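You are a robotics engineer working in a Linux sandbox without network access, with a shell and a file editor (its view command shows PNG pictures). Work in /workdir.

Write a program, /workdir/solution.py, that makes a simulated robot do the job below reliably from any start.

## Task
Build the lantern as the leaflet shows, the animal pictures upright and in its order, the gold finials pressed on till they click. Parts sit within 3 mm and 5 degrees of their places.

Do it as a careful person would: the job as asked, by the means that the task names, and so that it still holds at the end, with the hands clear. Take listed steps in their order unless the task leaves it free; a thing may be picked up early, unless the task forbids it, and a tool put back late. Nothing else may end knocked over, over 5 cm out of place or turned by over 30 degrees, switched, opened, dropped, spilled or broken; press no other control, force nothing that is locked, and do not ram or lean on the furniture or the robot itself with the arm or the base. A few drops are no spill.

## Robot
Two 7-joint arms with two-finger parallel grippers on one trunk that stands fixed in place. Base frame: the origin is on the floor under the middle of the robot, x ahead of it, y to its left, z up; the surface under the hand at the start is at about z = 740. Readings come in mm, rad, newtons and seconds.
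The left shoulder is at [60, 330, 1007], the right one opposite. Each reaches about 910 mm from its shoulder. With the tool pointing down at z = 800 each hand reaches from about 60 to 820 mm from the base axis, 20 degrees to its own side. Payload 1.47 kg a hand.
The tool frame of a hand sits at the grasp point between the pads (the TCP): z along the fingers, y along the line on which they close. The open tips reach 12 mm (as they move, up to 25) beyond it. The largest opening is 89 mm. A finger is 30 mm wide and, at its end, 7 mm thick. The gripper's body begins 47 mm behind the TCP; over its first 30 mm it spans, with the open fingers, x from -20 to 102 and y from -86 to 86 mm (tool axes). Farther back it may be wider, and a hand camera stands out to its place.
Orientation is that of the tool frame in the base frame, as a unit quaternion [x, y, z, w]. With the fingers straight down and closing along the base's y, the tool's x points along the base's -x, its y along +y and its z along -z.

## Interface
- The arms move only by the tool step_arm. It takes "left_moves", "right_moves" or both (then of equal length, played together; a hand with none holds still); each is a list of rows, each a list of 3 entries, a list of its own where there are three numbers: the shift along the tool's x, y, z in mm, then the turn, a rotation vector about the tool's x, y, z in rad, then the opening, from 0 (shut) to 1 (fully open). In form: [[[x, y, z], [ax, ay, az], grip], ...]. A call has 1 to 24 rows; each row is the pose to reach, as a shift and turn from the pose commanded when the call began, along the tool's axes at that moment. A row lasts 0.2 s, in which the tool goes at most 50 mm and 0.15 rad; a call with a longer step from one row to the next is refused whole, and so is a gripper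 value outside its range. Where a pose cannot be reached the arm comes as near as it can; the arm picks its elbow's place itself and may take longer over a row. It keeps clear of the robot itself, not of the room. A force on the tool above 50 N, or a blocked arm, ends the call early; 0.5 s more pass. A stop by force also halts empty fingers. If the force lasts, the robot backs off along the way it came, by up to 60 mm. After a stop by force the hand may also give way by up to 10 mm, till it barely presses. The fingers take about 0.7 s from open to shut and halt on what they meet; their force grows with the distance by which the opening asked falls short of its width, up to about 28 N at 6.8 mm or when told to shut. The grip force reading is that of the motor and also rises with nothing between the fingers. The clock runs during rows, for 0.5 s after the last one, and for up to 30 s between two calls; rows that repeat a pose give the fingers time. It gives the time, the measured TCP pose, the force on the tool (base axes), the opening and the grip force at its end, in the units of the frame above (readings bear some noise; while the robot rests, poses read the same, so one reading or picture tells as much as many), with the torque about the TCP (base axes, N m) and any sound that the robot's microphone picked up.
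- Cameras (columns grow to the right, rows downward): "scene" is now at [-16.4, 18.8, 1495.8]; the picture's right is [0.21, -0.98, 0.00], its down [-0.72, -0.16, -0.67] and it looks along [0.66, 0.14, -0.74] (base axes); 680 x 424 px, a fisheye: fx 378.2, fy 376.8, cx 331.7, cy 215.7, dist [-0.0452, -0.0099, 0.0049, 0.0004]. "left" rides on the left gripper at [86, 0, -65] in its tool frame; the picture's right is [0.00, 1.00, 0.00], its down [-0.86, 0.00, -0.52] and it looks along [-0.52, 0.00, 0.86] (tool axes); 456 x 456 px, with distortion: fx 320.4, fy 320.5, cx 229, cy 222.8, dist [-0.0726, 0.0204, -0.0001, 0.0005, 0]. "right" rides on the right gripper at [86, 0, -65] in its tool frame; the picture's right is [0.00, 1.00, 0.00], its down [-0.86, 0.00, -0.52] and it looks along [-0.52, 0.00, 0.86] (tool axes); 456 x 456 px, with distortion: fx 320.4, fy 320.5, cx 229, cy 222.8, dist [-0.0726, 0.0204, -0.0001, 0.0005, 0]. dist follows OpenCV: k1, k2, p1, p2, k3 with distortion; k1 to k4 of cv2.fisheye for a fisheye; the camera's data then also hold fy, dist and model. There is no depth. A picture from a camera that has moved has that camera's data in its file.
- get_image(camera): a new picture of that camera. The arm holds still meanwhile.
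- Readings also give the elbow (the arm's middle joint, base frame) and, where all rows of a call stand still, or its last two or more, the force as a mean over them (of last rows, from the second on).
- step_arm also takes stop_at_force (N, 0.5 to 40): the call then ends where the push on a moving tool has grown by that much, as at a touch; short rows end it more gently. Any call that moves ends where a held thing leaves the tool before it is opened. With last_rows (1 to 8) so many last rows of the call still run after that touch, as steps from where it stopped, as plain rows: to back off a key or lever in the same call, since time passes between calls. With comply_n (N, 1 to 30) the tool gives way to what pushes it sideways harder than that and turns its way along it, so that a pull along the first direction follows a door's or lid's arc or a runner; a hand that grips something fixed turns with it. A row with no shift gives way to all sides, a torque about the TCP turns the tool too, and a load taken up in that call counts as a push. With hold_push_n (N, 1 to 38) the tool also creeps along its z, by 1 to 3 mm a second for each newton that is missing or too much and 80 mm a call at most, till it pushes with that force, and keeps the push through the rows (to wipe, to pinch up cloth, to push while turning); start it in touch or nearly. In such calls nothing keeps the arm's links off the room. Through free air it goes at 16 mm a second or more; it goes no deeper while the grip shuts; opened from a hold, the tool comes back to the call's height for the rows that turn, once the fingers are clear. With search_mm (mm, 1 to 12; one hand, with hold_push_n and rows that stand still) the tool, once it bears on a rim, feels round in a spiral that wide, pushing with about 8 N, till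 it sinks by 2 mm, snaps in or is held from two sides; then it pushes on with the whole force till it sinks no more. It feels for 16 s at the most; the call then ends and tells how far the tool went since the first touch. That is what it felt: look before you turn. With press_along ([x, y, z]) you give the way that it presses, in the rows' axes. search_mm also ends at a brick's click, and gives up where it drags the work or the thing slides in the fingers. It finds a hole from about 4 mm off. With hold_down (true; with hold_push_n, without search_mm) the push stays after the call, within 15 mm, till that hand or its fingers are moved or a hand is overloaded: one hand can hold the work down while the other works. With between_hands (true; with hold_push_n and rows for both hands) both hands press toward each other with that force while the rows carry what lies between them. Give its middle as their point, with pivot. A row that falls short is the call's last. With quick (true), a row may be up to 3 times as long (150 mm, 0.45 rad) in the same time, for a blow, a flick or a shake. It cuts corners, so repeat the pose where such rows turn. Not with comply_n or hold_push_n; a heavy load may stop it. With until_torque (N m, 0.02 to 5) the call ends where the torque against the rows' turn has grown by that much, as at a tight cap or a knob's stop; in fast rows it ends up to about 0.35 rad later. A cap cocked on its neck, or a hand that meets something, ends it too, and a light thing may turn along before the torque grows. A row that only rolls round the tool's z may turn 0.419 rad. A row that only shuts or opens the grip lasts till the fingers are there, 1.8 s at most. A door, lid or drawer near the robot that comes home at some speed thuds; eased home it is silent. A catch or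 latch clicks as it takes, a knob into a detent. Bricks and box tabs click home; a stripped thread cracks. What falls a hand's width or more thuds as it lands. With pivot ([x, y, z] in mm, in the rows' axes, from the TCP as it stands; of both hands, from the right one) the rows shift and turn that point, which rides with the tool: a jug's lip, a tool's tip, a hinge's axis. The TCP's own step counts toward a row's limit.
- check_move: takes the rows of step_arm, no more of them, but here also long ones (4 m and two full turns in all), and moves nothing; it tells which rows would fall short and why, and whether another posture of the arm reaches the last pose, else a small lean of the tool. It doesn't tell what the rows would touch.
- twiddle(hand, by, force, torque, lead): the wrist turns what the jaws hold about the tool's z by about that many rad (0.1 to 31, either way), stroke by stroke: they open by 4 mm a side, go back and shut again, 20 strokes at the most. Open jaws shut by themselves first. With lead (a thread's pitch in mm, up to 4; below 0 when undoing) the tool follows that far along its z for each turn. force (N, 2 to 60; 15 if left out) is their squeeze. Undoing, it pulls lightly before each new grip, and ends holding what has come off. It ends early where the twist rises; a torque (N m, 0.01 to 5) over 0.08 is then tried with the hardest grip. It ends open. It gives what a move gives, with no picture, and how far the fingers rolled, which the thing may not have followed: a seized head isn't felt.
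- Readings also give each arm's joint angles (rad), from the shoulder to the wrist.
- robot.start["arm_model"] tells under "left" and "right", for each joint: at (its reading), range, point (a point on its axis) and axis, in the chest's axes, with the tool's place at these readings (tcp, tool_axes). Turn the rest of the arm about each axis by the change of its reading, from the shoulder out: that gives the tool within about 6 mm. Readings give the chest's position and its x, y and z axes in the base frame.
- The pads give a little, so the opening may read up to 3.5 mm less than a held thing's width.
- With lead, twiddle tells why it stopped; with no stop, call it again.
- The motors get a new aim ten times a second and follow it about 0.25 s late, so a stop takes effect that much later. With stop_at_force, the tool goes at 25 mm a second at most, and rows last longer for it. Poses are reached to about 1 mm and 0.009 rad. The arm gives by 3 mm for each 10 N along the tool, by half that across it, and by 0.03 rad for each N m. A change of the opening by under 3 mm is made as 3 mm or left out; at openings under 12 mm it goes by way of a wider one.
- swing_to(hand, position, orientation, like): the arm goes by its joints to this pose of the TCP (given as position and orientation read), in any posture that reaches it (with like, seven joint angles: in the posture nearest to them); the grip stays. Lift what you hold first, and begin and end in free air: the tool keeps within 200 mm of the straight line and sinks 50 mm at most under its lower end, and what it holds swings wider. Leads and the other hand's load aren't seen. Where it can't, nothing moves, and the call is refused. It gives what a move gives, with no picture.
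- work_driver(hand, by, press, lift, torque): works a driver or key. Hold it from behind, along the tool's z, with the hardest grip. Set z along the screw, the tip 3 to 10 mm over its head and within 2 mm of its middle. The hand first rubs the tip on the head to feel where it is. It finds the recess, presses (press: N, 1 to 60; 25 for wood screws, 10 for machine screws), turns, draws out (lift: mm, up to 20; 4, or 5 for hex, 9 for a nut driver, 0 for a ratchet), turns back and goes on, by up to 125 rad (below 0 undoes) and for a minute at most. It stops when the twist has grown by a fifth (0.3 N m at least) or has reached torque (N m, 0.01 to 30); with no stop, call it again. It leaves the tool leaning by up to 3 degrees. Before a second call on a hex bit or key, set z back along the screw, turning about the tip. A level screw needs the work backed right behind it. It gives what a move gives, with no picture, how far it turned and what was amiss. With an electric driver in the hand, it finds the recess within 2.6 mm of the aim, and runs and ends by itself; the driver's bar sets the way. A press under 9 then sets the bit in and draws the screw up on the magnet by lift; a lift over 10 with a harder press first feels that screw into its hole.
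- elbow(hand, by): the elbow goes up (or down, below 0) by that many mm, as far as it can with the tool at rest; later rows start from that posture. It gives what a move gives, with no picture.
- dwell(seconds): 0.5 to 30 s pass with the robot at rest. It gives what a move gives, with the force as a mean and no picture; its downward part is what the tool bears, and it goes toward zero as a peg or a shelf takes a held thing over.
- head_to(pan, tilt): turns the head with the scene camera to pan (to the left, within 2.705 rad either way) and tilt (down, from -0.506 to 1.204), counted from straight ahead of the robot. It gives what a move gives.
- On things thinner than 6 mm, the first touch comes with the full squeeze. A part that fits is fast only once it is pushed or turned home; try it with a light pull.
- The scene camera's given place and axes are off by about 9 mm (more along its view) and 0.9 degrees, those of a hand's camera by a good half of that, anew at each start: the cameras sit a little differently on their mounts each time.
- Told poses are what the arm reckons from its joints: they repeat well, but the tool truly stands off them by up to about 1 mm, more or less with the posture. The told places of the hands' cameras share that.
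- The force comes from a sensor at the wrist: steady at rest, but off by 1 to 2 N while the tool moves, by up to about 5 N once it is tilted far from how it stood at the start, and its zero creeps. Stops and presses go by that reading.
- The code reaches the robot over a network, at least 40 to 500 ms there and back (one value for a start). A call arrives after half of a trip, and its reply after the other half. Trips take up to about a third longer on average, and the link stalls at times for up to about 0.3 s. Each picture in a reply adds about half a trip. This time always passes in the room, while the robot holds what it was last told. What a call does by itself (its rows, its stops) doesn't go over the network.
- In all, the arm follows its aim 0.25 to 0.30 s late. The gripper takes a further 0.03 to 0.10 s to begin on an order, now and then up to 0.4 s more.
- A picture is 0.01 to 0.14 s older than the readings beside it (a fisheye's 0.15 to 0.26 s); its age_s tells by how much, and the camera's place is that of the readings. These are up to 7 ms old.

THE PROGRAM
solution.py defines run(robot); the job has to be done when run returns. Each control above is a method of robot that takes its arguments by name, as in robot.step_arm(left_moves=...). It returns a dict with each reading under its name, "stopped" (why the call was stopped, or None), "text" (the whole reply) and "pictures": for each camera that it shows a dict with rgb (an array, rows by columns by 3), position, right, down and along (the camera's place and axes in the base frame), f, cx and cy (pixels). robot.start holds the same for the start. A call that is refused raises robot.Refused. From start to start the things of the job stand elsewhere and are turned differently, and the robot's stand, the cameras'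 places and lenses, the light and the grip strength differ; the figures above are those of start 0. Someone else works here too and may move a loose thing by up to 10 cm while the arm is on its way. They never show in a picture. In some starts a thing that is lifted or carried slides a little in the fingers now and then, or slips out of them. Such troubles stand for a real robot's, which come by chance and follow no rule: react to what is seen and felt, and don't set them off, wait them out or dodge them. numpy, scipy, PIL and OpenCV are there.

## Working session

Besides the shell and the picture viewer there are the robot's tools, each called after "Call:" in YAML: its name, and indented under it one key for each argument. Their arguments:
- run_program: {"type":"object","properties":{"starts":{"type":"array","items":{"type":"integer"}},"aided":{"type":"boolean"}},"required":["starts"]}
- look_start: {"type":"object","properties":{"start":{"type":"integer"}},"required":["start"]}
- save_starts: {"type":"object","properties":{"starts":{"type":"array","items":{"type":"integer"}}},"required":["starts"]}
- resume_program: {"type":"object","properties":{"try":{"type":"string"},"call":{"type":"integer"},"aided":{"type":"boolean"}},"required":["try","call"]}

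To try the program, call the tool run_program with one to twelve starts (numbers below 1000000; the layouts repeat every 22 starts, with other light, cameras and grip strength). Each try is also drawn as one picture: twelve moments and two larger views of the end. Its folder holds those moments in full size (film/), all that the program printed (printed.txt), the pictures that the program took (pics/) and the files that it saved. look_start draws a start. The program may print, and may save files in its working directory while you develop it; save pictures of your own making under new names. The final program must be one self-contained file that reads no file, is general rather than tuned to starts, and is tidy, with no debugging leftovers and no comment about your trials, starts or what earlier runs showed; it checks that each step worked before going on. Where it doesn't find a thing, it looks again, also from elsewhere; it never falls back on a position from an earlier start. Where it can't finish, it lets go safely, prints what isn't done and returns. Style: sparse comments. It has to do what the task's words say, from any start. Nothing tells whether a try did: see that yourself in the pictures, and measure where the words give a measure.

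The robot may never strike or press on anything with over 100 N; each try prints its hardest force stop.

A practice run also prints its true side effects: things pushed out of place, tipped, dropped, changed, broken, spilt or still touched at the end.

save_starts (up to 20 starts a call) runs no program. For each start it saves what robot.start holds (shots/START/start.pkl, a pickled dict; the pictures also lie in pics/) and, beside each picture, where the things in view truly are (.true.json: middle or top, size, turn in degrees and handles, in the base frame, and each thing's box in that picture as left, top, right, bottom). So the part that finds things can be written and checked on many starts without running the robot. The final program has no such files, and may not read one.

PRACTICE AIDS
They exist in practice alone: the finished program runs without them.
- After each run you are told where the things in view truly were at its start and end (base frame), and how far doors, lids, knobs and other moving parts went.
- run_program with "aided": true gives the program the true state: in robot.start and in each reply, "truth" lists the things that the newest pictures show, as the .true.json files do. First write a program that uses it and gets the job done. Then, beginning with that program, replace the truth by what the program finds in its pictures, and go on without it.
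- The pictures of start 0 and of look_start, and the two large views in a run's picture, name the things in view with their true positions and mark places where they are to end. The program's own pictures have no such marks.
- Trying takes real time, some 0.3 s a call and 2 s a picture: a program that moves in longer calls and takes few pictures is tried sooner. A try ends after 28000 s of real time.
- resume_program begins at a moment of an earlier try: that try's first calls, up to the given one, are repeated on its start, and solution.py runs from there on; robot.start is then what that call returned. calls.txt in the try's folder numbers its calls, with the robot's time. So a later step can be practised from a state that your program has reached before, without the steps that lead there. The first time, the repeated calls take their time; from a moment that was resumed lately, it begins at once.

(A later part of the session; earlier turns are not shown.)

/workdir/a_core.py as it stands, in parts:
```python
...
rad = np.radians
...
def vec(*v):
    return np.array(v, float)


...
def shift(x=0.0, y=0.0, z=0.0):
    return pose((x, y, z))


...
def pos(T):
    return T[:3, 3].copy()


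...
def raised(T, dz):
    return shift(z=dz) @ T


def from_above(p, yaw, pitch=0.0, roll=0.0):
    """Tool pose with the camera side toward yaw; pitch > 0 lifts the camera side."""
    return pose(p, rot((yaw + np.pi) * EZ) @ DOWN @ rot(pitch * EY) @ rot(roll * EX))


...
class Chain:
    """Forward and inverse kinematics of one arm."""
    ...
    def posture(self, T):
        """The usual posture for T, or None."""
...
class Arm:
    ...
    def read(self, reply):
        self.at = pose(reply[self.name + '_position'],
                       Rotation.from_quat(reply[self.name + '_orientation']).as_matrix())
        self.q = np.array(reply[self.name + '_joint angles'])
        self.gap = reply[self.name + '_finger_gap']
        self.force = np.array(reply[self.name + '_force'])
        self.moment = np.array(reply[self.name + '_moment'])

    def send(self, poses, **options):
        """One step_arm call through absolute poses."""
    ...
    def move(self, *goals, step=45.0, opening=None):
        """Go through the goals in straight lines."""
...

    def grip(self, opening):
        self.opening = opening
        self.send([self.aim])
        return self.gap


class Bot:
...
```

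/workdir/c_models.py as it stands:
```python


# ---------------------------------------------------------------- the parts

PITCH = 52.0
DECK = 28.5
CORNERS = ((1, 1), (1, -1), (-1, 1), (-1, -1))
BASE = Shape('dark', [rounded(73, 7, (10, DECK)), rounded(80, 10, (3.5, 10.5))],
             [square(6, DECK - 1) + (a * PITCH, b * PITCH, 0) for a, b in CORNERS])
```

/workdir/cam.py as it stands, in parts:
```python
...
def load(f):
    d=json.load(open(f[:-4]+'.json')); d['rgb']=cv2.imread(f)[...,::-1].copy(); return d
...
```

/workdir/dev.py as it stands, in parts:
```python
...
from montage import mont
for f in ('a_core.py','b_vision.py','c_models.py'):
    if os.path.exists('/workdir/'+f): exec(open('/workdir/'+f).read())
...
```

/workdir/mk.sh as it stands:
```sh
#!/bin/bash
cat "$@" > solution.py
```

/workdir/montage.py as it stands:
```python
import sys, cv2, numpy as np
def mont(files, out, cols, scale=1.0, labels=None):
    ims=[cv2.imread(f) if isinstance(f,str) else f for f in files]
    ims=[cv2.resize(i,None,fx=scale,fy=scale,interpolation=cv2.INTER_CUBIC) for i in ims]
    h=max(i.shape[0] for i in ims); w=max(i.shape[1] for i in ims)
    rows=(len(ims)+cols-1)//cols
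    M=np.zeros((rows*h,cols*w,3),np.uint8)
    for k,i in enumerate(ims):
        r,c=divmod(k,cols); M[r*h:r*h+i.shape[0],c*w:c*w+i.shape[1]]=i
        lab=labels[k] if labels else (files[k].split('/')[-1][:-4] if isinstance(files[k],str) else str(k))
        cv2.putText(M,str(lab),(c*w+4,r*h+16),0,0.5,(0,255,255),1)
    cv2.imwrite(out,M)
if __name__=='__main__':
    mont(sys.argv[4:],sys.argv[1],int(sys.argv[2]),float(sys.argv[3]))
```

View /tmp/leaf.png

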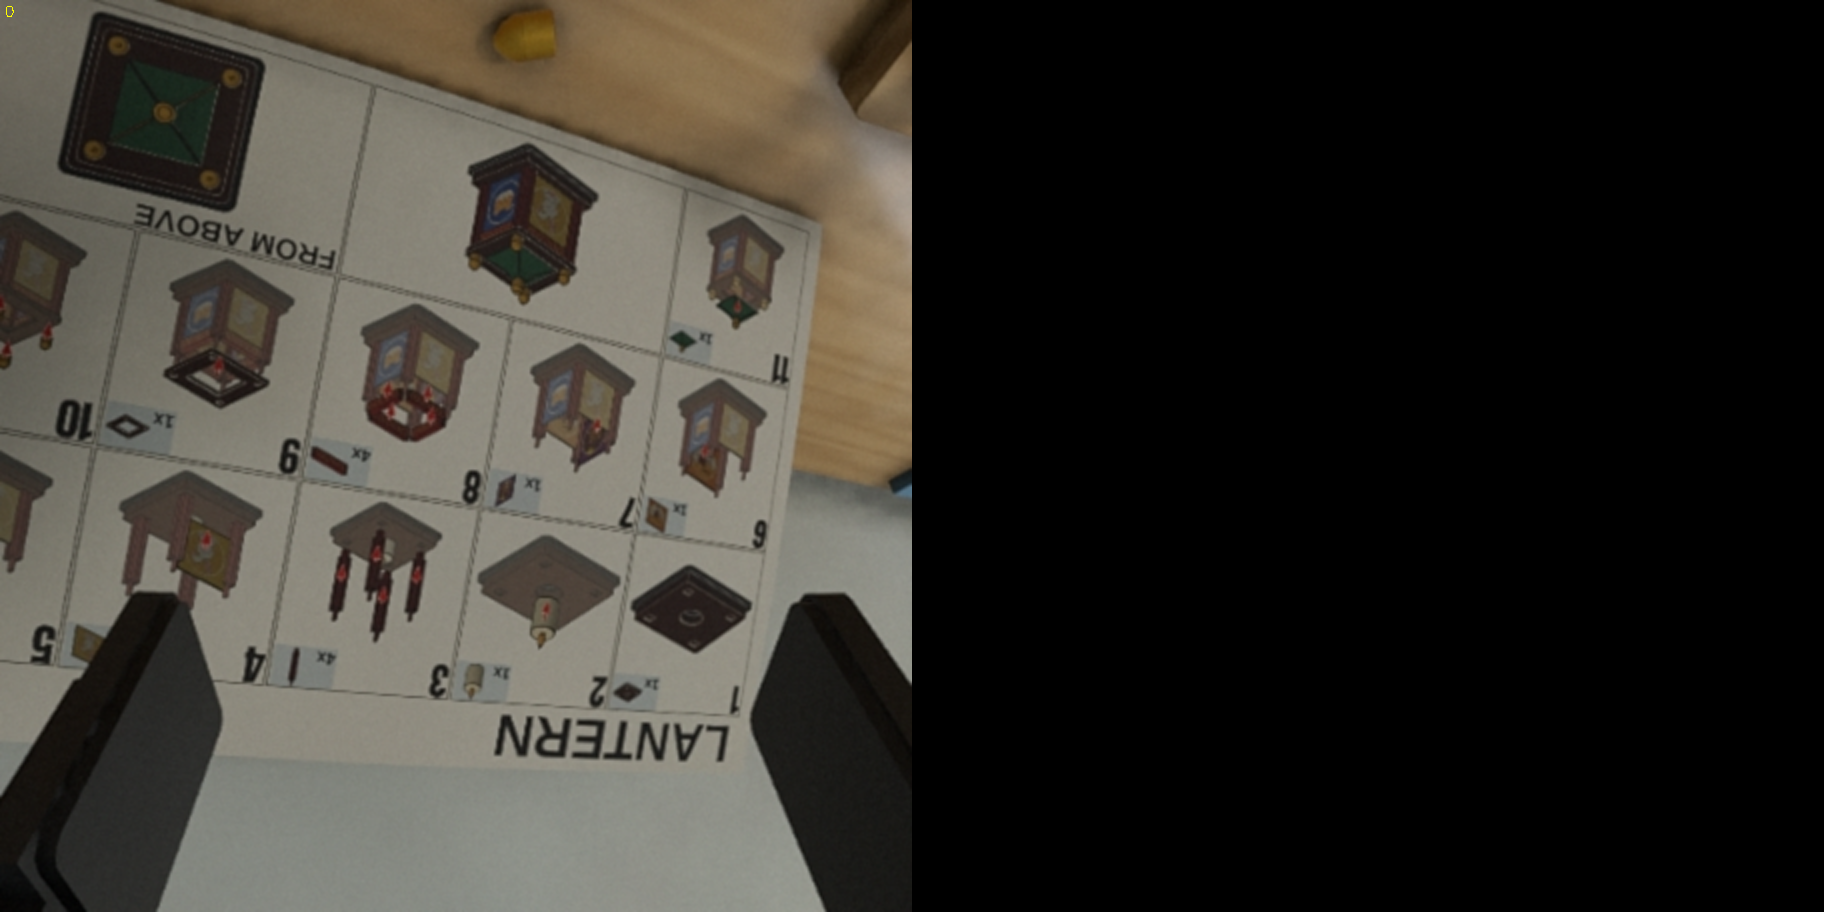

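View /tmp/parts.png

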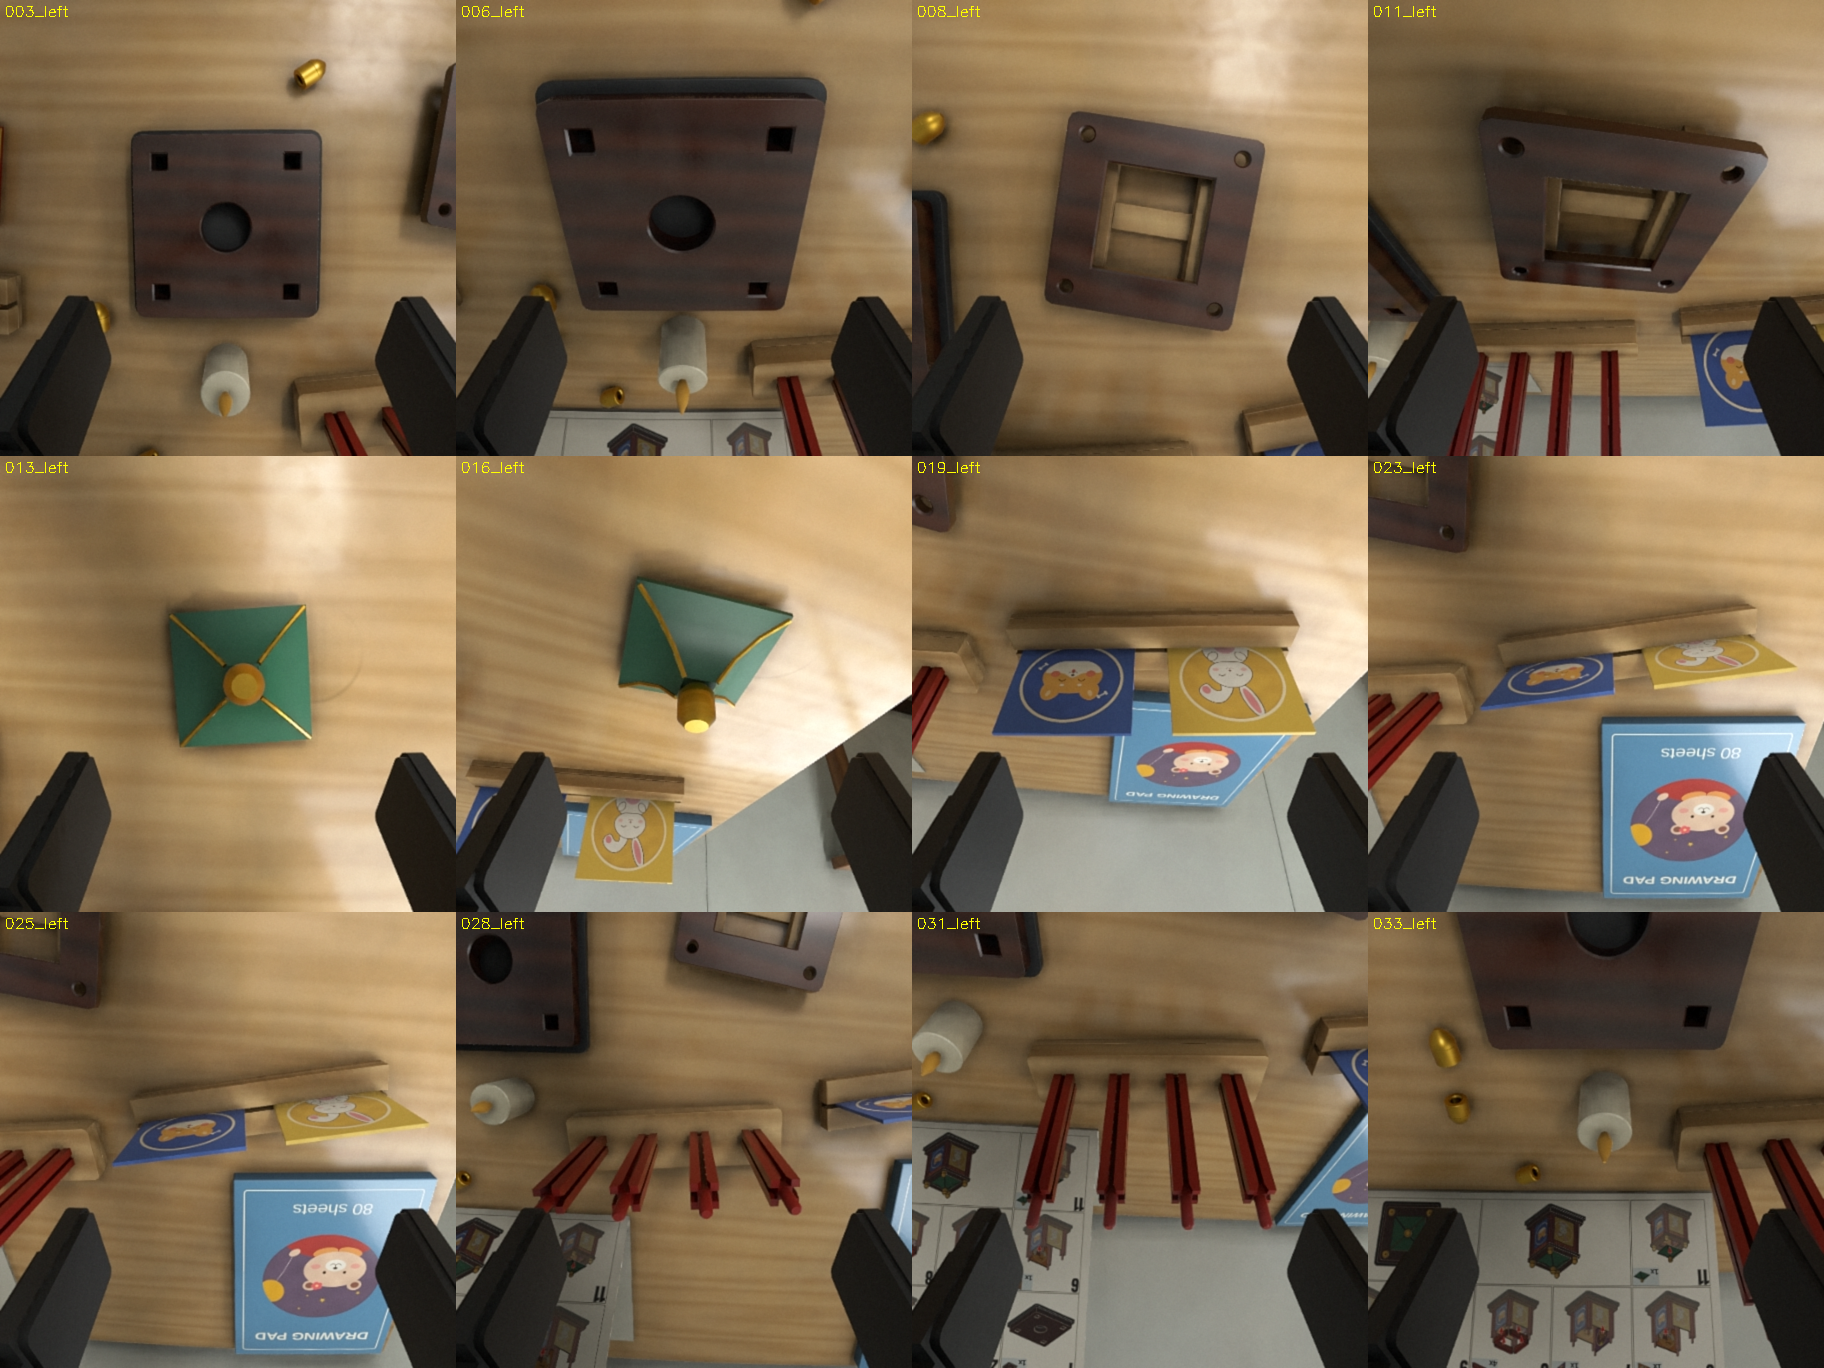

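View /tmp/parts2.png

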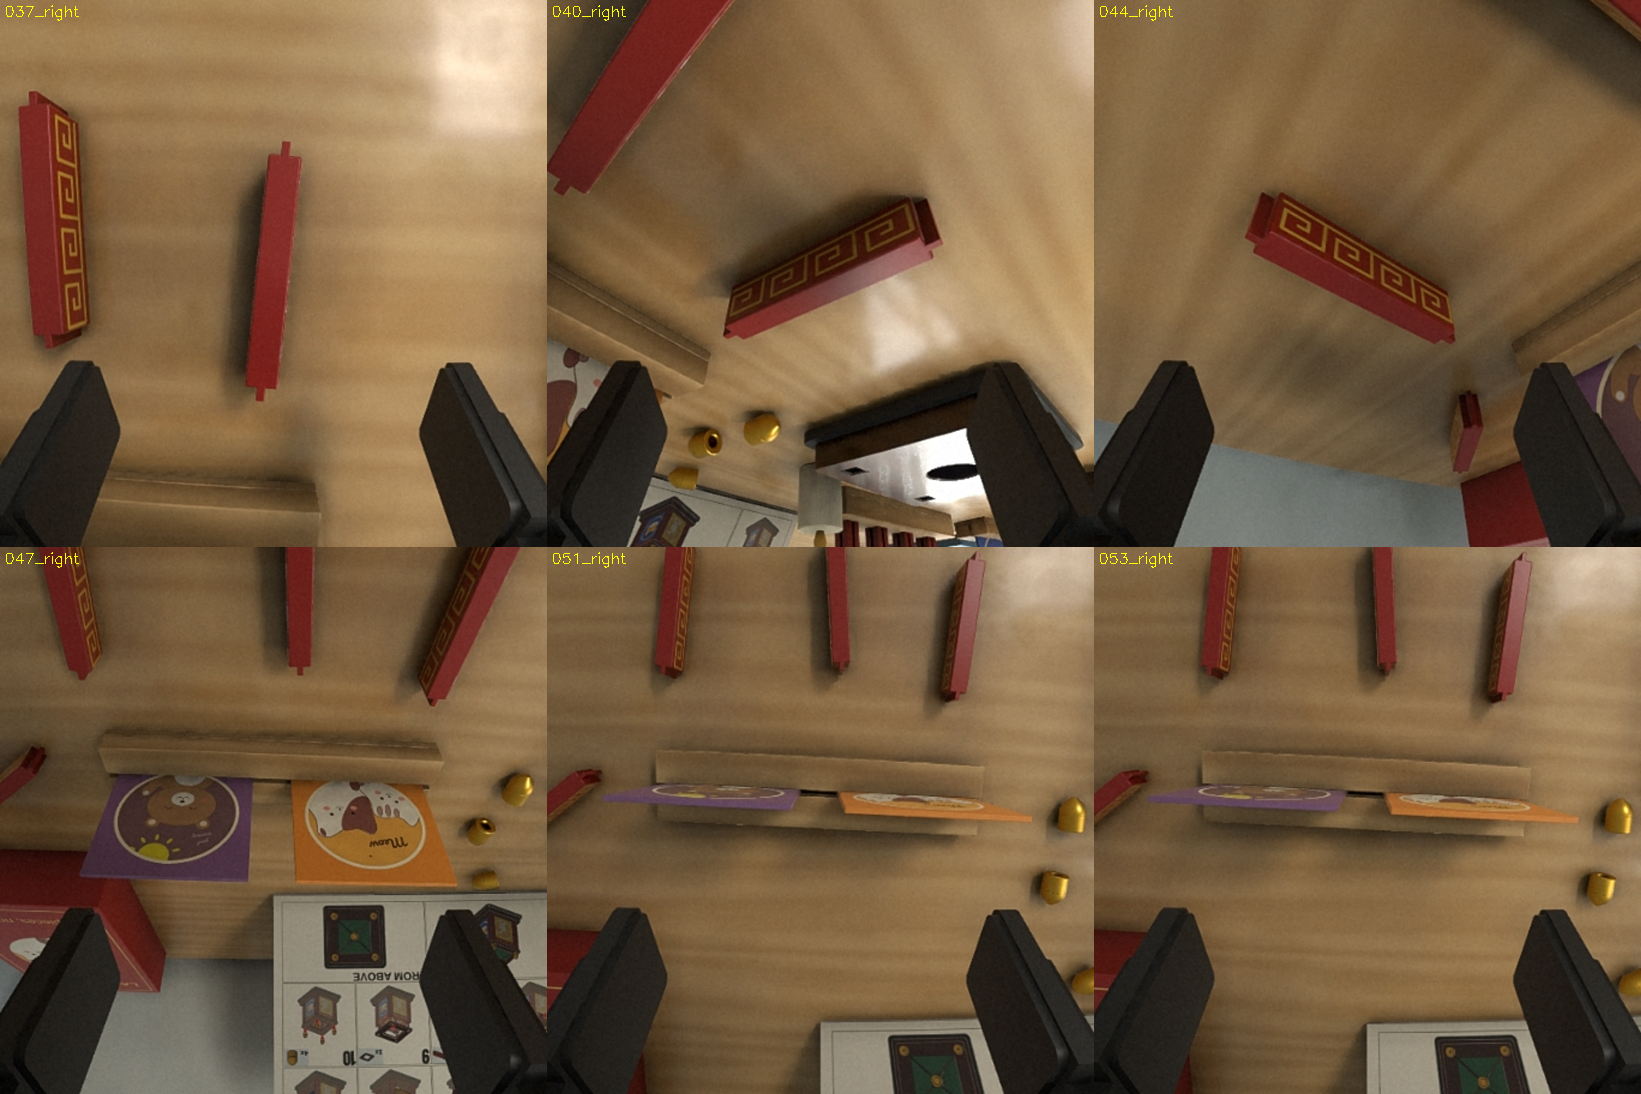

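```bash
cd /workdir && cat > t_reach.py <<'E'
from dev import *
def truth(s):
    seen={}
    for c in ('scene','left','right'):
        for t in json.load(open('shots/%d/pics/000_%s.true.json'%(s,c)))['things']:
            seen[(t['name'],tuple(t['centre']))]=t
    return list(seen.values())
if __name__=='__main__':
  for s in range(22):
    T=truth(s); out=[]
    def r(t): 
        x,y,_=t['centre']; return '(%d,%d|%d)L%dR%d'%(x,y,t['yaw'],np.hypot(x-60,y-330),np.hypot(x-60,y+330))
    def rr(t):
        x,y,_=t['centre']; l,r_=np.hypot(x-60,y-330),np.hypot(x-60,y+330); return 'L%d'%l if l<max(r_,680) else 'R%d'%r_
    g=lambda n:[t for t in T if n in t['name']]
    print(s,'base',[t['centre'][:2] for t in g('plinth')],'cat',r(g('cat')[0]),'bear',r(g('bear')[0]),'rab',rr(g('rabbit')[0]),'dog',rr(g('dog')[0]),'post',' '.join(rr(t) for t in g('post')),'rail',' '.join(rr(t) for t in g('rail')),'fin',' '.join(rr(t) for t in g('finial')),'cand',' '.join(rr(t) for t in g('candle')),'roof',' '.join(rr(t) for t in g('roof')))
E
python3 t_reach.py
```

```text
0 base [] cat (605,-45|-93)L661R615 bear (599,-165|-93)L731R563 rab L667 dog L633 post L642 L640 L642 L648 rail L592 L675 R557 L549 fin L357 cand L619 roof L480
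1 base [] cat (667,-152|-86)L775R632 bear (675,-272|-86)L860R617 rab L644 dog L596 post L667 L658 L651 L649 rail L555 R554 R698 L727 fin L492 cand R492 roof L526
2 base [] cat (628,-46|-78)L681R635 bear (652,-164|-78)L771R614 rab L679 dog L646 post L630 L639 L651 rail L489 L566 L558 L724 fin R722 L625 cand R498 roof L467
3 base [] cat (724,-166|-86)L828R683 bear (731,-286|-86)L910R672 rab L644 dog L580 post L638 L639 L645 L655 rail L471 L647 L559 L666 fin L640 cand L588 roof L419
4 base [] cat (658,-83|-85)L726R647 bear (669,-202|-85)L808R622 rab L674 dog L623 post L634 L628 L626 L627 rail L668 L553 L504 L574 fin L657 cand L619 roof L492
5 base [] cat (718,-185|-94)L835R673 bear (710,-305|-94)L908R650 rab L581 dog L572 post L649 L654 L663 L676 rail L664 L672 L458 R482 fin L314 cand L715 roof L352
6 base [] cat (703,-67|-97)L755R694 bear (688,-186|-97)L812R644 rab L636 dog L591 post L630 L623 L618 L618 rail R554 L615 L519 R467 fin L564 cand L641 roof L534
7 base [] cat (638,-101|-99)L721R621 bear (618,-219|-99)L782R568 rab L657 dog L604 post L612 L614 L620 L630 rail L457 R702 L691 L607 fin L749 cand L628 roof L426
8 base [] cat (647,-31|-104)L689R658 bear (617,-147|-104)L733R586 rab L648 dog L620 post L668 L653 L640 L632 rail R756 R527 L352 R445 fin R441 cand R698 roof L483
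9 base [] cat (731,-89|-75)L791R712 bear (762,-205|-75)L882R713 rab L675 dog L623 post L691 L685 L683 L683 rail R551 R606 L714 R487 fin R573 cand L656 roof L401
10 base [] cat (697,-60|-90)L746R691 bear (698,-180|-90)L816R655 rab L686 dog L646 post L628 L622 L620 L621 rail L461 L549 L674 L548 fin R525 cand L559 roof L737
11 base [] cat (704,-122|-105)L786R676 bear (672,-238|-105)L834R618 rab L693 dog L663 post L692 L686 L683 L684 rail R762 R429 R782 L569 fin L692 cand L710 roof L537
12 base [] cat (622,-1|-89)L652R651 bear (623,-121|-89)L721R600 rab L602 dog L542 post L672 L667 L665 L666 rail L381 R647 L615 R701 fin L652 cand R493 roof L436
13 base [] cat (663,-50|-90)L712R664 bear (663,-170|-90)L783R623 rab L666 dog L573 post L671 L651 L634 L620 rail L539 L718 L566 L618 fin L318 cand L677 roof L392
14 base [] cat (713,-100|-90)L781R692 bear (713,-220|-90)L853R662 rab L693 dog L615 post L667 L686 L708 L732 rail L710 L656 L794 L517 fin L671 cand R604 roof L383
15 base [] cat (727,-128|-89)L809R696 bear (729,-248|-89)L884R674 rab L658 dog L640 post L670 L672 L677 L687 rail R743 L649 L460 R537 fin R560 cand R590 roof L513
16 base [] cat (643,-169|-82)L767R604 bear (660,-288|-82)L861R601 rab L636 dog L602 post L655 L647 L641 L640 rail L543 L605 L369 R802 fin R381 cand R520 roof L493
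17 base [] cat (662,-201|-88)L802R615 bear (665,-321|-88)L888R605 rab L627 dog L595 post L635 L637 L644 L653 rail R402 R316 L588 R530 fin R554 cand L437 roof L352
18 base [] cat (641,-213|-120)L795R592 bear (580,-317|-120)L830R520 rab L637 dog L592 post L636 L641 L650 L663 rail R696 L566 R663 R365 fin L642 cand L521 roof L459
19 base [] cat (663,-200|-90)L802R616 bear (663,-320|-90)L886R603 rab L636 dog L597 post L644 L658 L676 L697 rail R652 R358 R499 L602 fin L418 cand L518 roof L345
20 base [] cat (663,-150|-90)L770R629 bear (663,-270|-90)L850R605 rab L617 dog L599 post L678 L676 L678 L683 rail L722 L594 R672 L676 fin R542 cand L532 roof L295
21 base [] cat (601,-81|-106)L679R595 bear (569,-196|-106)L731R526 rab L649 dog L599 post L625 L632 L643 L658 rail L498 R708 R544 L631 fin L562 cand L690 roof L528
```

```bash
cd /workdir && python3 - <<'E'
import re
s=open('a_core.py').read()
s=s.replace('''    def grip(self, opening):''','''    def swing(self, T, q=None):
        q = self.chain.posture(T) if q is None else q
        reply = self.bot.call('swing_to', hand=self.name, position=pos(T).tolist(), like=q.tolist(),
                              orientation=Rotation.from_matrix(T[:3, :3]).as_quat().tolist())
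        self.aim = T
        return reply

    def grip(self, opening):''')
open('a_core.py','w').write(s)
E
cat > x_util.py <<'E'


import pickle
LOG=[]
class X:
    def __init__(s,robot):
        np.set_printoptions(precision=2,suppress=True,linewidth=150)
        s.bot=Bot(robot); s.L,s.R=s.bot.arms; s.out=open('log.txt','w')
        orig=s.bot.call
        def call(name,**kw):
            r=orig(name,**kw)
            if name!='get_image':
                A=s.R if ('right_moves' in kw or kw.get('hand')=='right') else s.L
                opts={k:v for k,v in kw.items() if k not in('left_moves','right_moves','hand','position','orientation','like')}
                s.P('  ',s.n,name,A.name,opts,'t',r['time_s'],'p',pos(A.at),'F',A.force,'M',A.moment,'gap',A.gap,r[A.name+'_grasp_force'],r['stopped'] or '',s.extra(r))
            s.n+=1
            return r
        s.n=1
        s.bot.call=call
    def extra(s,r):
        return ' | '.join(l for l in r['text'].split('\n') if l and not l.startswith(('left_','right_','time_s','chest','head')))[:400]
    def P(s,*a): print(*a,file=s.out,flush=True)
    def shot(s,cam,tag):
        s.bot.call('dwell',seconds=0.5)
        r=s.bot.call('get_image',camera=cam)
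        A=s.R if cam=='right' else s.L
        LOG.append(dict(tag=tag,hand=cam,pic=r['pictures'][cam],at=A.at,q=A.q,gap=A.gap,L=s.L.at,R=s.R.at,gaps=(s.L.gap,s.R.gap),truth=r.get('truth')))
        pickle.dump(LOG,open('log.pkl','wb'))
        return r
    def truth(s,r,name):
        t=r['truth']; t=t['things'] if isinstance(t,dict) else t
        return [x for x in t if name in x['name']]
    def eye(s,t,d,yaw,pitch,roll=0,off=0):
        return from_above(t,rad(yaw),rad(pitch),rad(roll))@shift(-86+0.5175*d,off,65-0.8557*d)
E
cat > e2.py <<'E'
def run(robot):
    x=X(robot); L,R,P=x.L,x.R,x.P
    P(type(robot.start.get('truth')))
    R.swing(from_above((400,-330,1060),rad(90)))
    # photograph the left gripper
    G=from_above((450,150,1000),rad(0))
    L.swing(G); P(L.q,L.chain.posture(G))
    T=x.eye((470,150,1050),260,270,120-0)
    T=x.eye((480,150,1050),260,270,-59)
    P(T,R.chain.posture(T))
    T=x.eye((480,150,1060),270,270,100)
    for pitch in (100,110,121):
        T=x.eye((480,150,1060),270,90,pitch); P(pitch,pos(T),R.chain.posture(T))
    T=x.eye((480,150,1060),270,90,115)
    R.swing(T); P(R.q)
    x.shot('right','side')
    L.swing(from_above((480,150,1000),rad(90)))
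    for g in (89,45,30,15,0):
        L.grip(g); L.grip(g); x.shot('right','back%d'%g)
    L.swing(from_above((480,110,1000),rad(-90+180)))
    L.swing(from_above((480,200,1000),rad(-90)))
    x.shot('right','front')
    L.grip(32)
    # post
    yaw=rad(5)
    top=vec(707,292,907)
    G=from_above(top-(0,0,25),yaw,rad(15))
    L.swing(raised(G,90)); x.shot('left','prepost')
    L.move(raised(G,25)); x.shot('left','prepost2')
    L.send([G],stop_at_force=5); L.aim=G
    L.grip(0); x.shot('left','gripped')
    L.move(raised(G,60),step=15); x.shot('left','lifted')
    H=from_above((480,120,1150),0,rad(15))
    L.swing(H); x.shot('right','post_mid')
    L.swing(from_above((480,-10,1170),0,rad(15))); x.shot('right','post_bottom')
    L.swing(from_above((480,30,1040),0,rad(15))); x.shot('right','post_top')
    R.swing(from_above((400,-330,1060),rad(90)))
    S=from_above((592,252,768+133+15),0,rad(15))
    L.swing(raised(S,60)); L.move(S); x.shot('left','pre')
    L.send([raised(S,-10*k) for k in range(1,6)],stop_at_force=8)
    x.shot('left','in')
    L.grip(32); x.shot('left','open')
    L.move(raised(L.aim,80),opening=32); L.grip(89)
    for yaw,pitch,d in ((0,31,120),(0,0,130),(45,10,130),(90,-15,150),(-90,-15,150)):
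        T=x.eye((592,252,890),d+30,yaw,pitch)
        q=L.chain.posture(T); P(pos(T),q)
        if q is not None: L.swing(T); x.shot('left','top')
E
./mk.sh a_core.py b_vision.py c_models.py x_util.py e2.py; cat > t_q.py <<'E'
from dev import *
st=pickle.load(open('shots/0/start.pkl','rb'))
CL,CR=[Chain(st['arm_model'][n],np.array(st['chest position'])) for n in ('left','right')]
def eye(t,d,yaw,pitch,roll=0,off=0):
    return from_above(t,rad(yaw),rad(pitch),rad(roll))@shift(-86+0.5175*d,off,65-0.8557*d)
if __name__=='__main__':
    for pitch in (60,90,100,110,121):
        T=eye((480,150,1060),270,90,pitch); print(pitch,pos(T),T[:3,2],CR.posture(T))
    for pitch in (-40,-59):
        T=eye((480,150,1060),270,270,pitch); print(pitch,pos(T),T[:3,2],CR.posture(T))
    print(st['arm_model']['right'])
E
python3 t_q.py
```

```text
60 [ 480.     33.07 1189.55] [ 0.    0.87 -0.5 ] [ 0.33 -0.1   0.07  1.87  1.09  1.13 -1.55]
90 [ 480.    -16.04 1113.72] [ 0.  1. -0.] [ 0.11 -0.03  0.07  2.24  1.68  1.42 -2.22]
100 [ 480.    -22.85 1084.08] [0.   0.98 0.17] [ 0.07  0.1   0.08  2.29  1.79  1.59 -2.4 ]
110 [ 480.   -24.4 1053.7] [0.   0.94 0.34] [ 0.07  0.28  0.07  2.29  1.87  1.77 -2.56]
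121 [ 480.    -19.99 1020.53] [0.   0.86 0.52] [ 0.08  0.51  0.09  2.23  1.91  1.97 -2.72]
-40 [ 480.      2.12 1152.66] [ 0.    0.64 -0.77] [ 0.35 -0.07  0.08  1.79  0.69  1.19  1.81]
-59 [ 480.    -19.99 1099.47] [ 0.    0.86 -0.52] [ 0.22 -0.12  0.07  2.1   1.15  1.13  1.35]
{'at': [0.47002, -0.03718, 0.09128, 1.89124, 0.00349, 1.28701, -2.58082], 'range': [[-3.05433, 3.05433], [-2.02458, 2.05949], [-3.05433, 3.05433], [-0.05236, 3.15905], [-3.05433, 3.05433], [-1.65806, 3.10669], [-3.05433, 3.05433]], 'point': [[60.0, -330.0, 0.0], [60.0, -330.0, 0.0], [50.3, -334.9, 292.8], [94.7, -307.0, 294.7], [391.5, -120.5, 273.3], [391.5, -120.5, 273.3], [455.9, -80.1, 176.3]], 'axis': [[0.0, 0.0, 1.0], [-0.4529, 0.8916, 0.0], [-0.0331, -0.0168, 0.9993], [-0.5323, 0.8466, -0.0034], [0.8133, 0.5102, -0.2797], [-0.5315, 0.8471, -0.0001], [0.0002, 0.0, -1.0]], 'slides': [False, False, False, False, False, False, False], 'tcp': [455.9, -80.1, 26.5], 'tool_axes': [[-1.0, 0.0004, -0.0002], [0.0004, 1.0, 0.0], [0.0002, 0.0, -1.0]]}
```

```bash
cd /workdir && python3 - <<'E'
s=open('e2.py').read()
a=s.index('    T=x.eye((470'); b=s.index('    R.swing(T); P(R.q)')
s=s[:a]+"    T=x.eye((480,150,1070),270,270,-59)\n"+s[b:]
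s=s.replace("    L.swing(from_above((480,110,1000),rad(-90+180)))\n","")
s=s.replace("L.swing(from_above((480,-10,1170),0,rad(15)))","L.swing(from_above((480,60,1200),0,rad(15)))").replace("L.swing(from_above((480,30,1040),0,rad(15)))","L.swing(from_above((480,120,1040),0,rad(15)))")
open('e2.py','w').write(s)
E
./mk.sh a_core.py b_vision.py c_models.py x_util.py e2.py
```

```text
(no output)
```

Call:
run_program:
  starts: [0]
  aided: true

```text
start 0: the program ran to its end; ended at 102 s after 80 calls; force stops 0; side effects: none; picture: runs/010_start0/film.png
truly, at the start (base frame, mm): electric candle middle [666.0, 199.0, 778.0], turned 113.0 degrees; grooved post middle [693.0, 441.0, 828.0], turned -85.0 degrees; grooved post middle [698.0, 391.0, 828.0], turned -85.0 degrees; grooved post middle [702.0, 341.0, 828.0], turned -85.0 degrees; grooved post middle [707.0, 292.0, 828.0], turned -85.0 degrees; rabbit pane middle [625.0, 685.0, 794.0], turned -79.0 degrees; fret rail middle [475.0, -93.0, 751.0], turned 3.0 degrees; dog pane middle [648.0, 567.0, 794.0], turned -79.0 degrees; fret rail middle [477.0, -202.0, 751.0], turned 171.0 degrees; cat pane middle [605.0, -45.0, 794.0], turned -93.0 degrees; fret rail middle [617.0, -308.0, 751.0], turned 125.0 degrees; bear pane middle [599.0, -165.0, 794.0], turned -93.0 degrees; fret rail middle [493.0, -8.0, 751.0], turned 175.0 degrees; top frame middle [483.0, 436.0, 761.0], turned -99.0 degrees; lantern roof middle [396.0, 673.0, 770.0], turned 4.0 degrees; gold finial middle [413.0, 271.0, 749.0], turned -57.0 degrees
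truly, at the end (base frame, mm): electric candle middle [666.0, 199.0, 778.0], turned 113.0 degrees; grooved post middle [693.0, 441.0, 828.0], turned -85.0 degrees; grooved post middle [698.0, 391.0, 828.0], turned -85.0 degrees; grooved post middle [702.0, 341.0, 828.0], turned -85.0 degrees; grooved post middle [592.0, 252.0, 830.0], turned -90.0 degrees; rabbit pane middle [625.0, 685.0, 794.0], turned -79.0 degrees; fret rail middle [475.0, -93.0, 751.0], turned 3.0 degrees; dog pane middle [648.0, 567.0, 794.0], turned -79.0 degrees; fret rail middle [477.0, -202.0, 751.0], turned 171.0 degrees; cat pane middle [605.0, -45.0, 794.0], turned -93.0 degrees; fret rail middle [617.0, -308.0, 751.0], turned 125.0 degrees; bear pane middle [599.0, -165.0, 794.0], turned -93.0 degrees; fret rail middle [493.0, -8.0, 751.0], turned 175.0 degrees; top frame middle [483.0, 436.0, 761.0], turned -99.0 degrees; lantern roof middle [396.0, 673.0, 770.0], turned 4.0 degrees; gold finial middle [413.0, 271.0, 749.0], turned -57.0 degrees
```

```bash
cd /workdir && cut -c1-260 runs/010_start0/log.txt | grep -v dwell | tail -32; cat > t_show.py <<'E'
from dev import *
def load(run): return pickle.load(open('runs/%s/log.pkl'%run,'rb'))
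def img(e,gamma=0.7):
    im=np.asarray(e['pic']['rgb'])[...,::-1]
    im=(255*(im/255.)**gamma).astype(np.uint8)
    return im if e['hand']=='scene' else im[::-1,::-1].copy()
if __name__=='__main__':
    log=load(sys.argv[1]); cols=int(sys.argv[2]); sc=float(sys.argv[3])
    idx=[int(a) for a in sys.argv[4:]] or range(len(log))
    mont([img(log[i]) for i in idx],'/tmp/m.png',cols,sc,['%d %s'%(i,log[i]['tag']) for i in idx])
E
python3 t_show.py 010_start0 4 1.0 0 1 2 3 4 5 6 11 12 13 7 8
```

```text
   16 step_arm left {} t 24.2 p [480.2 150.2 999.8] F [-0.2  0.1  0.1] M [-0.03 -0.02  0.  ] gap 30.4 0.0  left joints allow a turn about the tool's z of: [5.061, -1.047]
   19 step_arm left {} t 26.9 p [480.2 150.2 999.8] F [-0.3  0.2  0. ] M [-0.03 -0.03  0.  ] gap 15.1 0.0  left joints allow a turn about the tool's z of: [5.061, -1.047]
   20 step_arm left {} t 27.8 p [480.2 150.2 999.8] F [-0.1  0.3  0. ] M [-0.05 -0.01  0.  ] gap 15.1 0.2  left joints allow a turn about the tool's z of: [5.061, -1.047]
   23 step_arm left {} t 30.4 p [480.2 150.2 999.8] F [-0.2  0.1  0. ] M [-0.03 -0.02  0.01] gap 0.0 20.7  left joints allow a turn about the tool's z of: [5.061, -1.047]
   24 step_arm left {} t 31.4 p [480.2 150.2 999.8] F [-0.1  0.1 -0.1] M [-0.02 -0.01  0.  ] gap 0.0 20.8  left joints allow a turn about the tool's z of: [5.061, -1.047]
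   27 swing_to left {} t 37.5 p [ 480.2  200.2 1000.4] F [ 0.   0.2 -0.2] M [-0.03  0.01  0.  ] gap 0.0 20.3  
   30 step_arm left {} t 40.3 p [ 480.2  200.2 1000.4] F [ 0.   0.2 -0.5] M [-0.03  0.    0.  ] gap 32.0 0.1  left joints allow a turn about the tool's z of: [1.745, -4.363]
   31 swing_to left {} t 42.9 p [707.4 291.9 971.5] F [-0.1  0.2 -0.4] M [-0.02 -0.03 -0.01] gap 32.0 0.0  
   34 step_arm left {} t 45.7 p [707.  291.9 906.4] F [ 0.   0.1 -0.8] M [-0.01 -0.01  0.  ] gap 32.0 0.1  left joints allow a turn about the tool's z of: [3.665, -3.316]
   37 step_arm left {'stop_at_force': 5} t 48.9 p [707.2 292.7 882.3] F [-0.4  0.  -0.3] M [ 0.   -0.07  0.01] gap 32.0 0.1  left joints allow a turn about the tool's z of: [3.665, -3.491]
   38 step_arm left {} t 50.0 p [707.5 291.9 882.5] F [-0.5  0.1  0.9] M [ 0.01 -0.06  0.02] gap 18.0 28.1  left joints allow a turn about the tool's z of: [3.665, -3.491]
   41 step_arm left {} t 53.1 p [706.5 292.1 942.5] F [-0.4  0.  -1.1] M [ 0.   -0.08  0.  ] gap 18.0 27.7  left joints allow a turn about the tool's z of: [3.491, -3.316]
   44 swing_to left {} t 57.2 p [ 480.7  121.4 1150.3] F [-0.6 -0.1 -0.4] M [ 0.01 -0.09  0.01] gap 18.0 28.1  
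   47 swing_to left {} t 60.0 p [ 481.    60.8 1199.7] F [-0.1 -0.4 -0.9] M [ 0.04 -0.04  0.01] gap 18.0 28.5  
   50 swing_to left {} t 64.0 p [ 480.   119.6 1040.4] F [-0.3 -0.2 -0.3] M [ 0.04 -0.05  0.02] gap 18.0 28.2  
   53 swing_to right {} t 69.7 p [ 399.7 -330.3 1059.9] F [-0.2  0.   0.1] M [-0.02 -0.03  0.  ] gap 88.7 0.0  
   54 swing_to left {} t 71.2 p [592.5 252.1 976. ] F [-0.4 -0.2 -0.3] M [ 0.02 -0.06  0.01] gap 18.0 27.7  
   55 step_arm left {} t 72.4 p [592.  252.3 916.6] F [ 0.1 -0.2 -0.5] M [0.01 0.   0.01] gap 18.0 27.2  left joints allow a turn about the tool's z of: [3.316, -2.967]
   58 step_arm left {'stop_at_force': 8} t 76.4 p [593.  251.4 884.5] F [0.4 0.1 0.3] M [ 0.   -0.17  0.01] gap 18.0 28.1 stopped in row 5 (left hand): the force on the tool changed by as much as was asked; the commanded pose now lies on the row's line, as far
   61 step_arm left {} t 79.0 p [591.5 251.1 884.2] F [-0.3  0.  -0.1] M [-0.01 -0.04  0.  ] gap 32.0 0.0  left joints allow a turn about the tool's z of: [3.316, -2.967]
   64 step_arm left {} t 81.7 p [591.4 251.6 963.3] F [ 0.   0.3 -0.4] M [-0.04 -0.01 -0.01] gap 32.0 0.0  left joints allow a turn about the tool's z of: [3.142, -2.793]
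   65 step_arm left {} t 83.0 p [591.8 251.6 963.7] F [ 0.   0.2 -0.1] M [-0.05  0.   -0.01] gap 88.7 0.0  left joints allow a turn about the tool's z of: [3.142, -2.793]
[552.19 252.   939.99] [ 0.13 -0.13  0.02  2.49 -0.3   0.26  0.42]
   66 swing_to left {} t 84.5 p [551.7 250.9 940.1] F [-0.8 -0.2 -0.7] M [ 0.01 -0.15  0.02] gap 88.7 0.1  
[588.8  252.   961.91] [ 0.15  0.22 -0.    1.78  0.    1.14  0.15]
   69 swing_to left {} t 88.1 p [588.3 251.4 962.2] F [0.2 0.3 0. ] M [-0.05  0.03  0.  ] gap 88.7 0.1  
[580.94 240.94 960.26] [ 0.25  0.13 -0.03  1.93 -0.17  0.99  1.1 ]
   72 swing_to left {} t 91.7 p [581.  240.6 960. ] F [-0.6  0.2 -0.2] M [-0.03 -0.08 -0.01] gap 88.7 0.0  
[592.   281.95 974.14] [-0.06  0.21  0.05  1.78  0.27  1.17  1.45]
   75 swing_to left {} t 94.6 p [592.  282.2 974. ] F [ 0.8  0.6 -0.1] M [-0.07  0.12 -0.03] gap 88.7 0.0  
[592.   222.05 974.14] [ 0.34  0.3  -0.04  1.64 -0.25  1.29 -1.19]
   78 swing_to left {} t 100.0 p [592.  221.2 974.2] F [-1.2  0.2  0. ] M [-0.03 -0.18 -0.04] gap 88.7 0.1  
```

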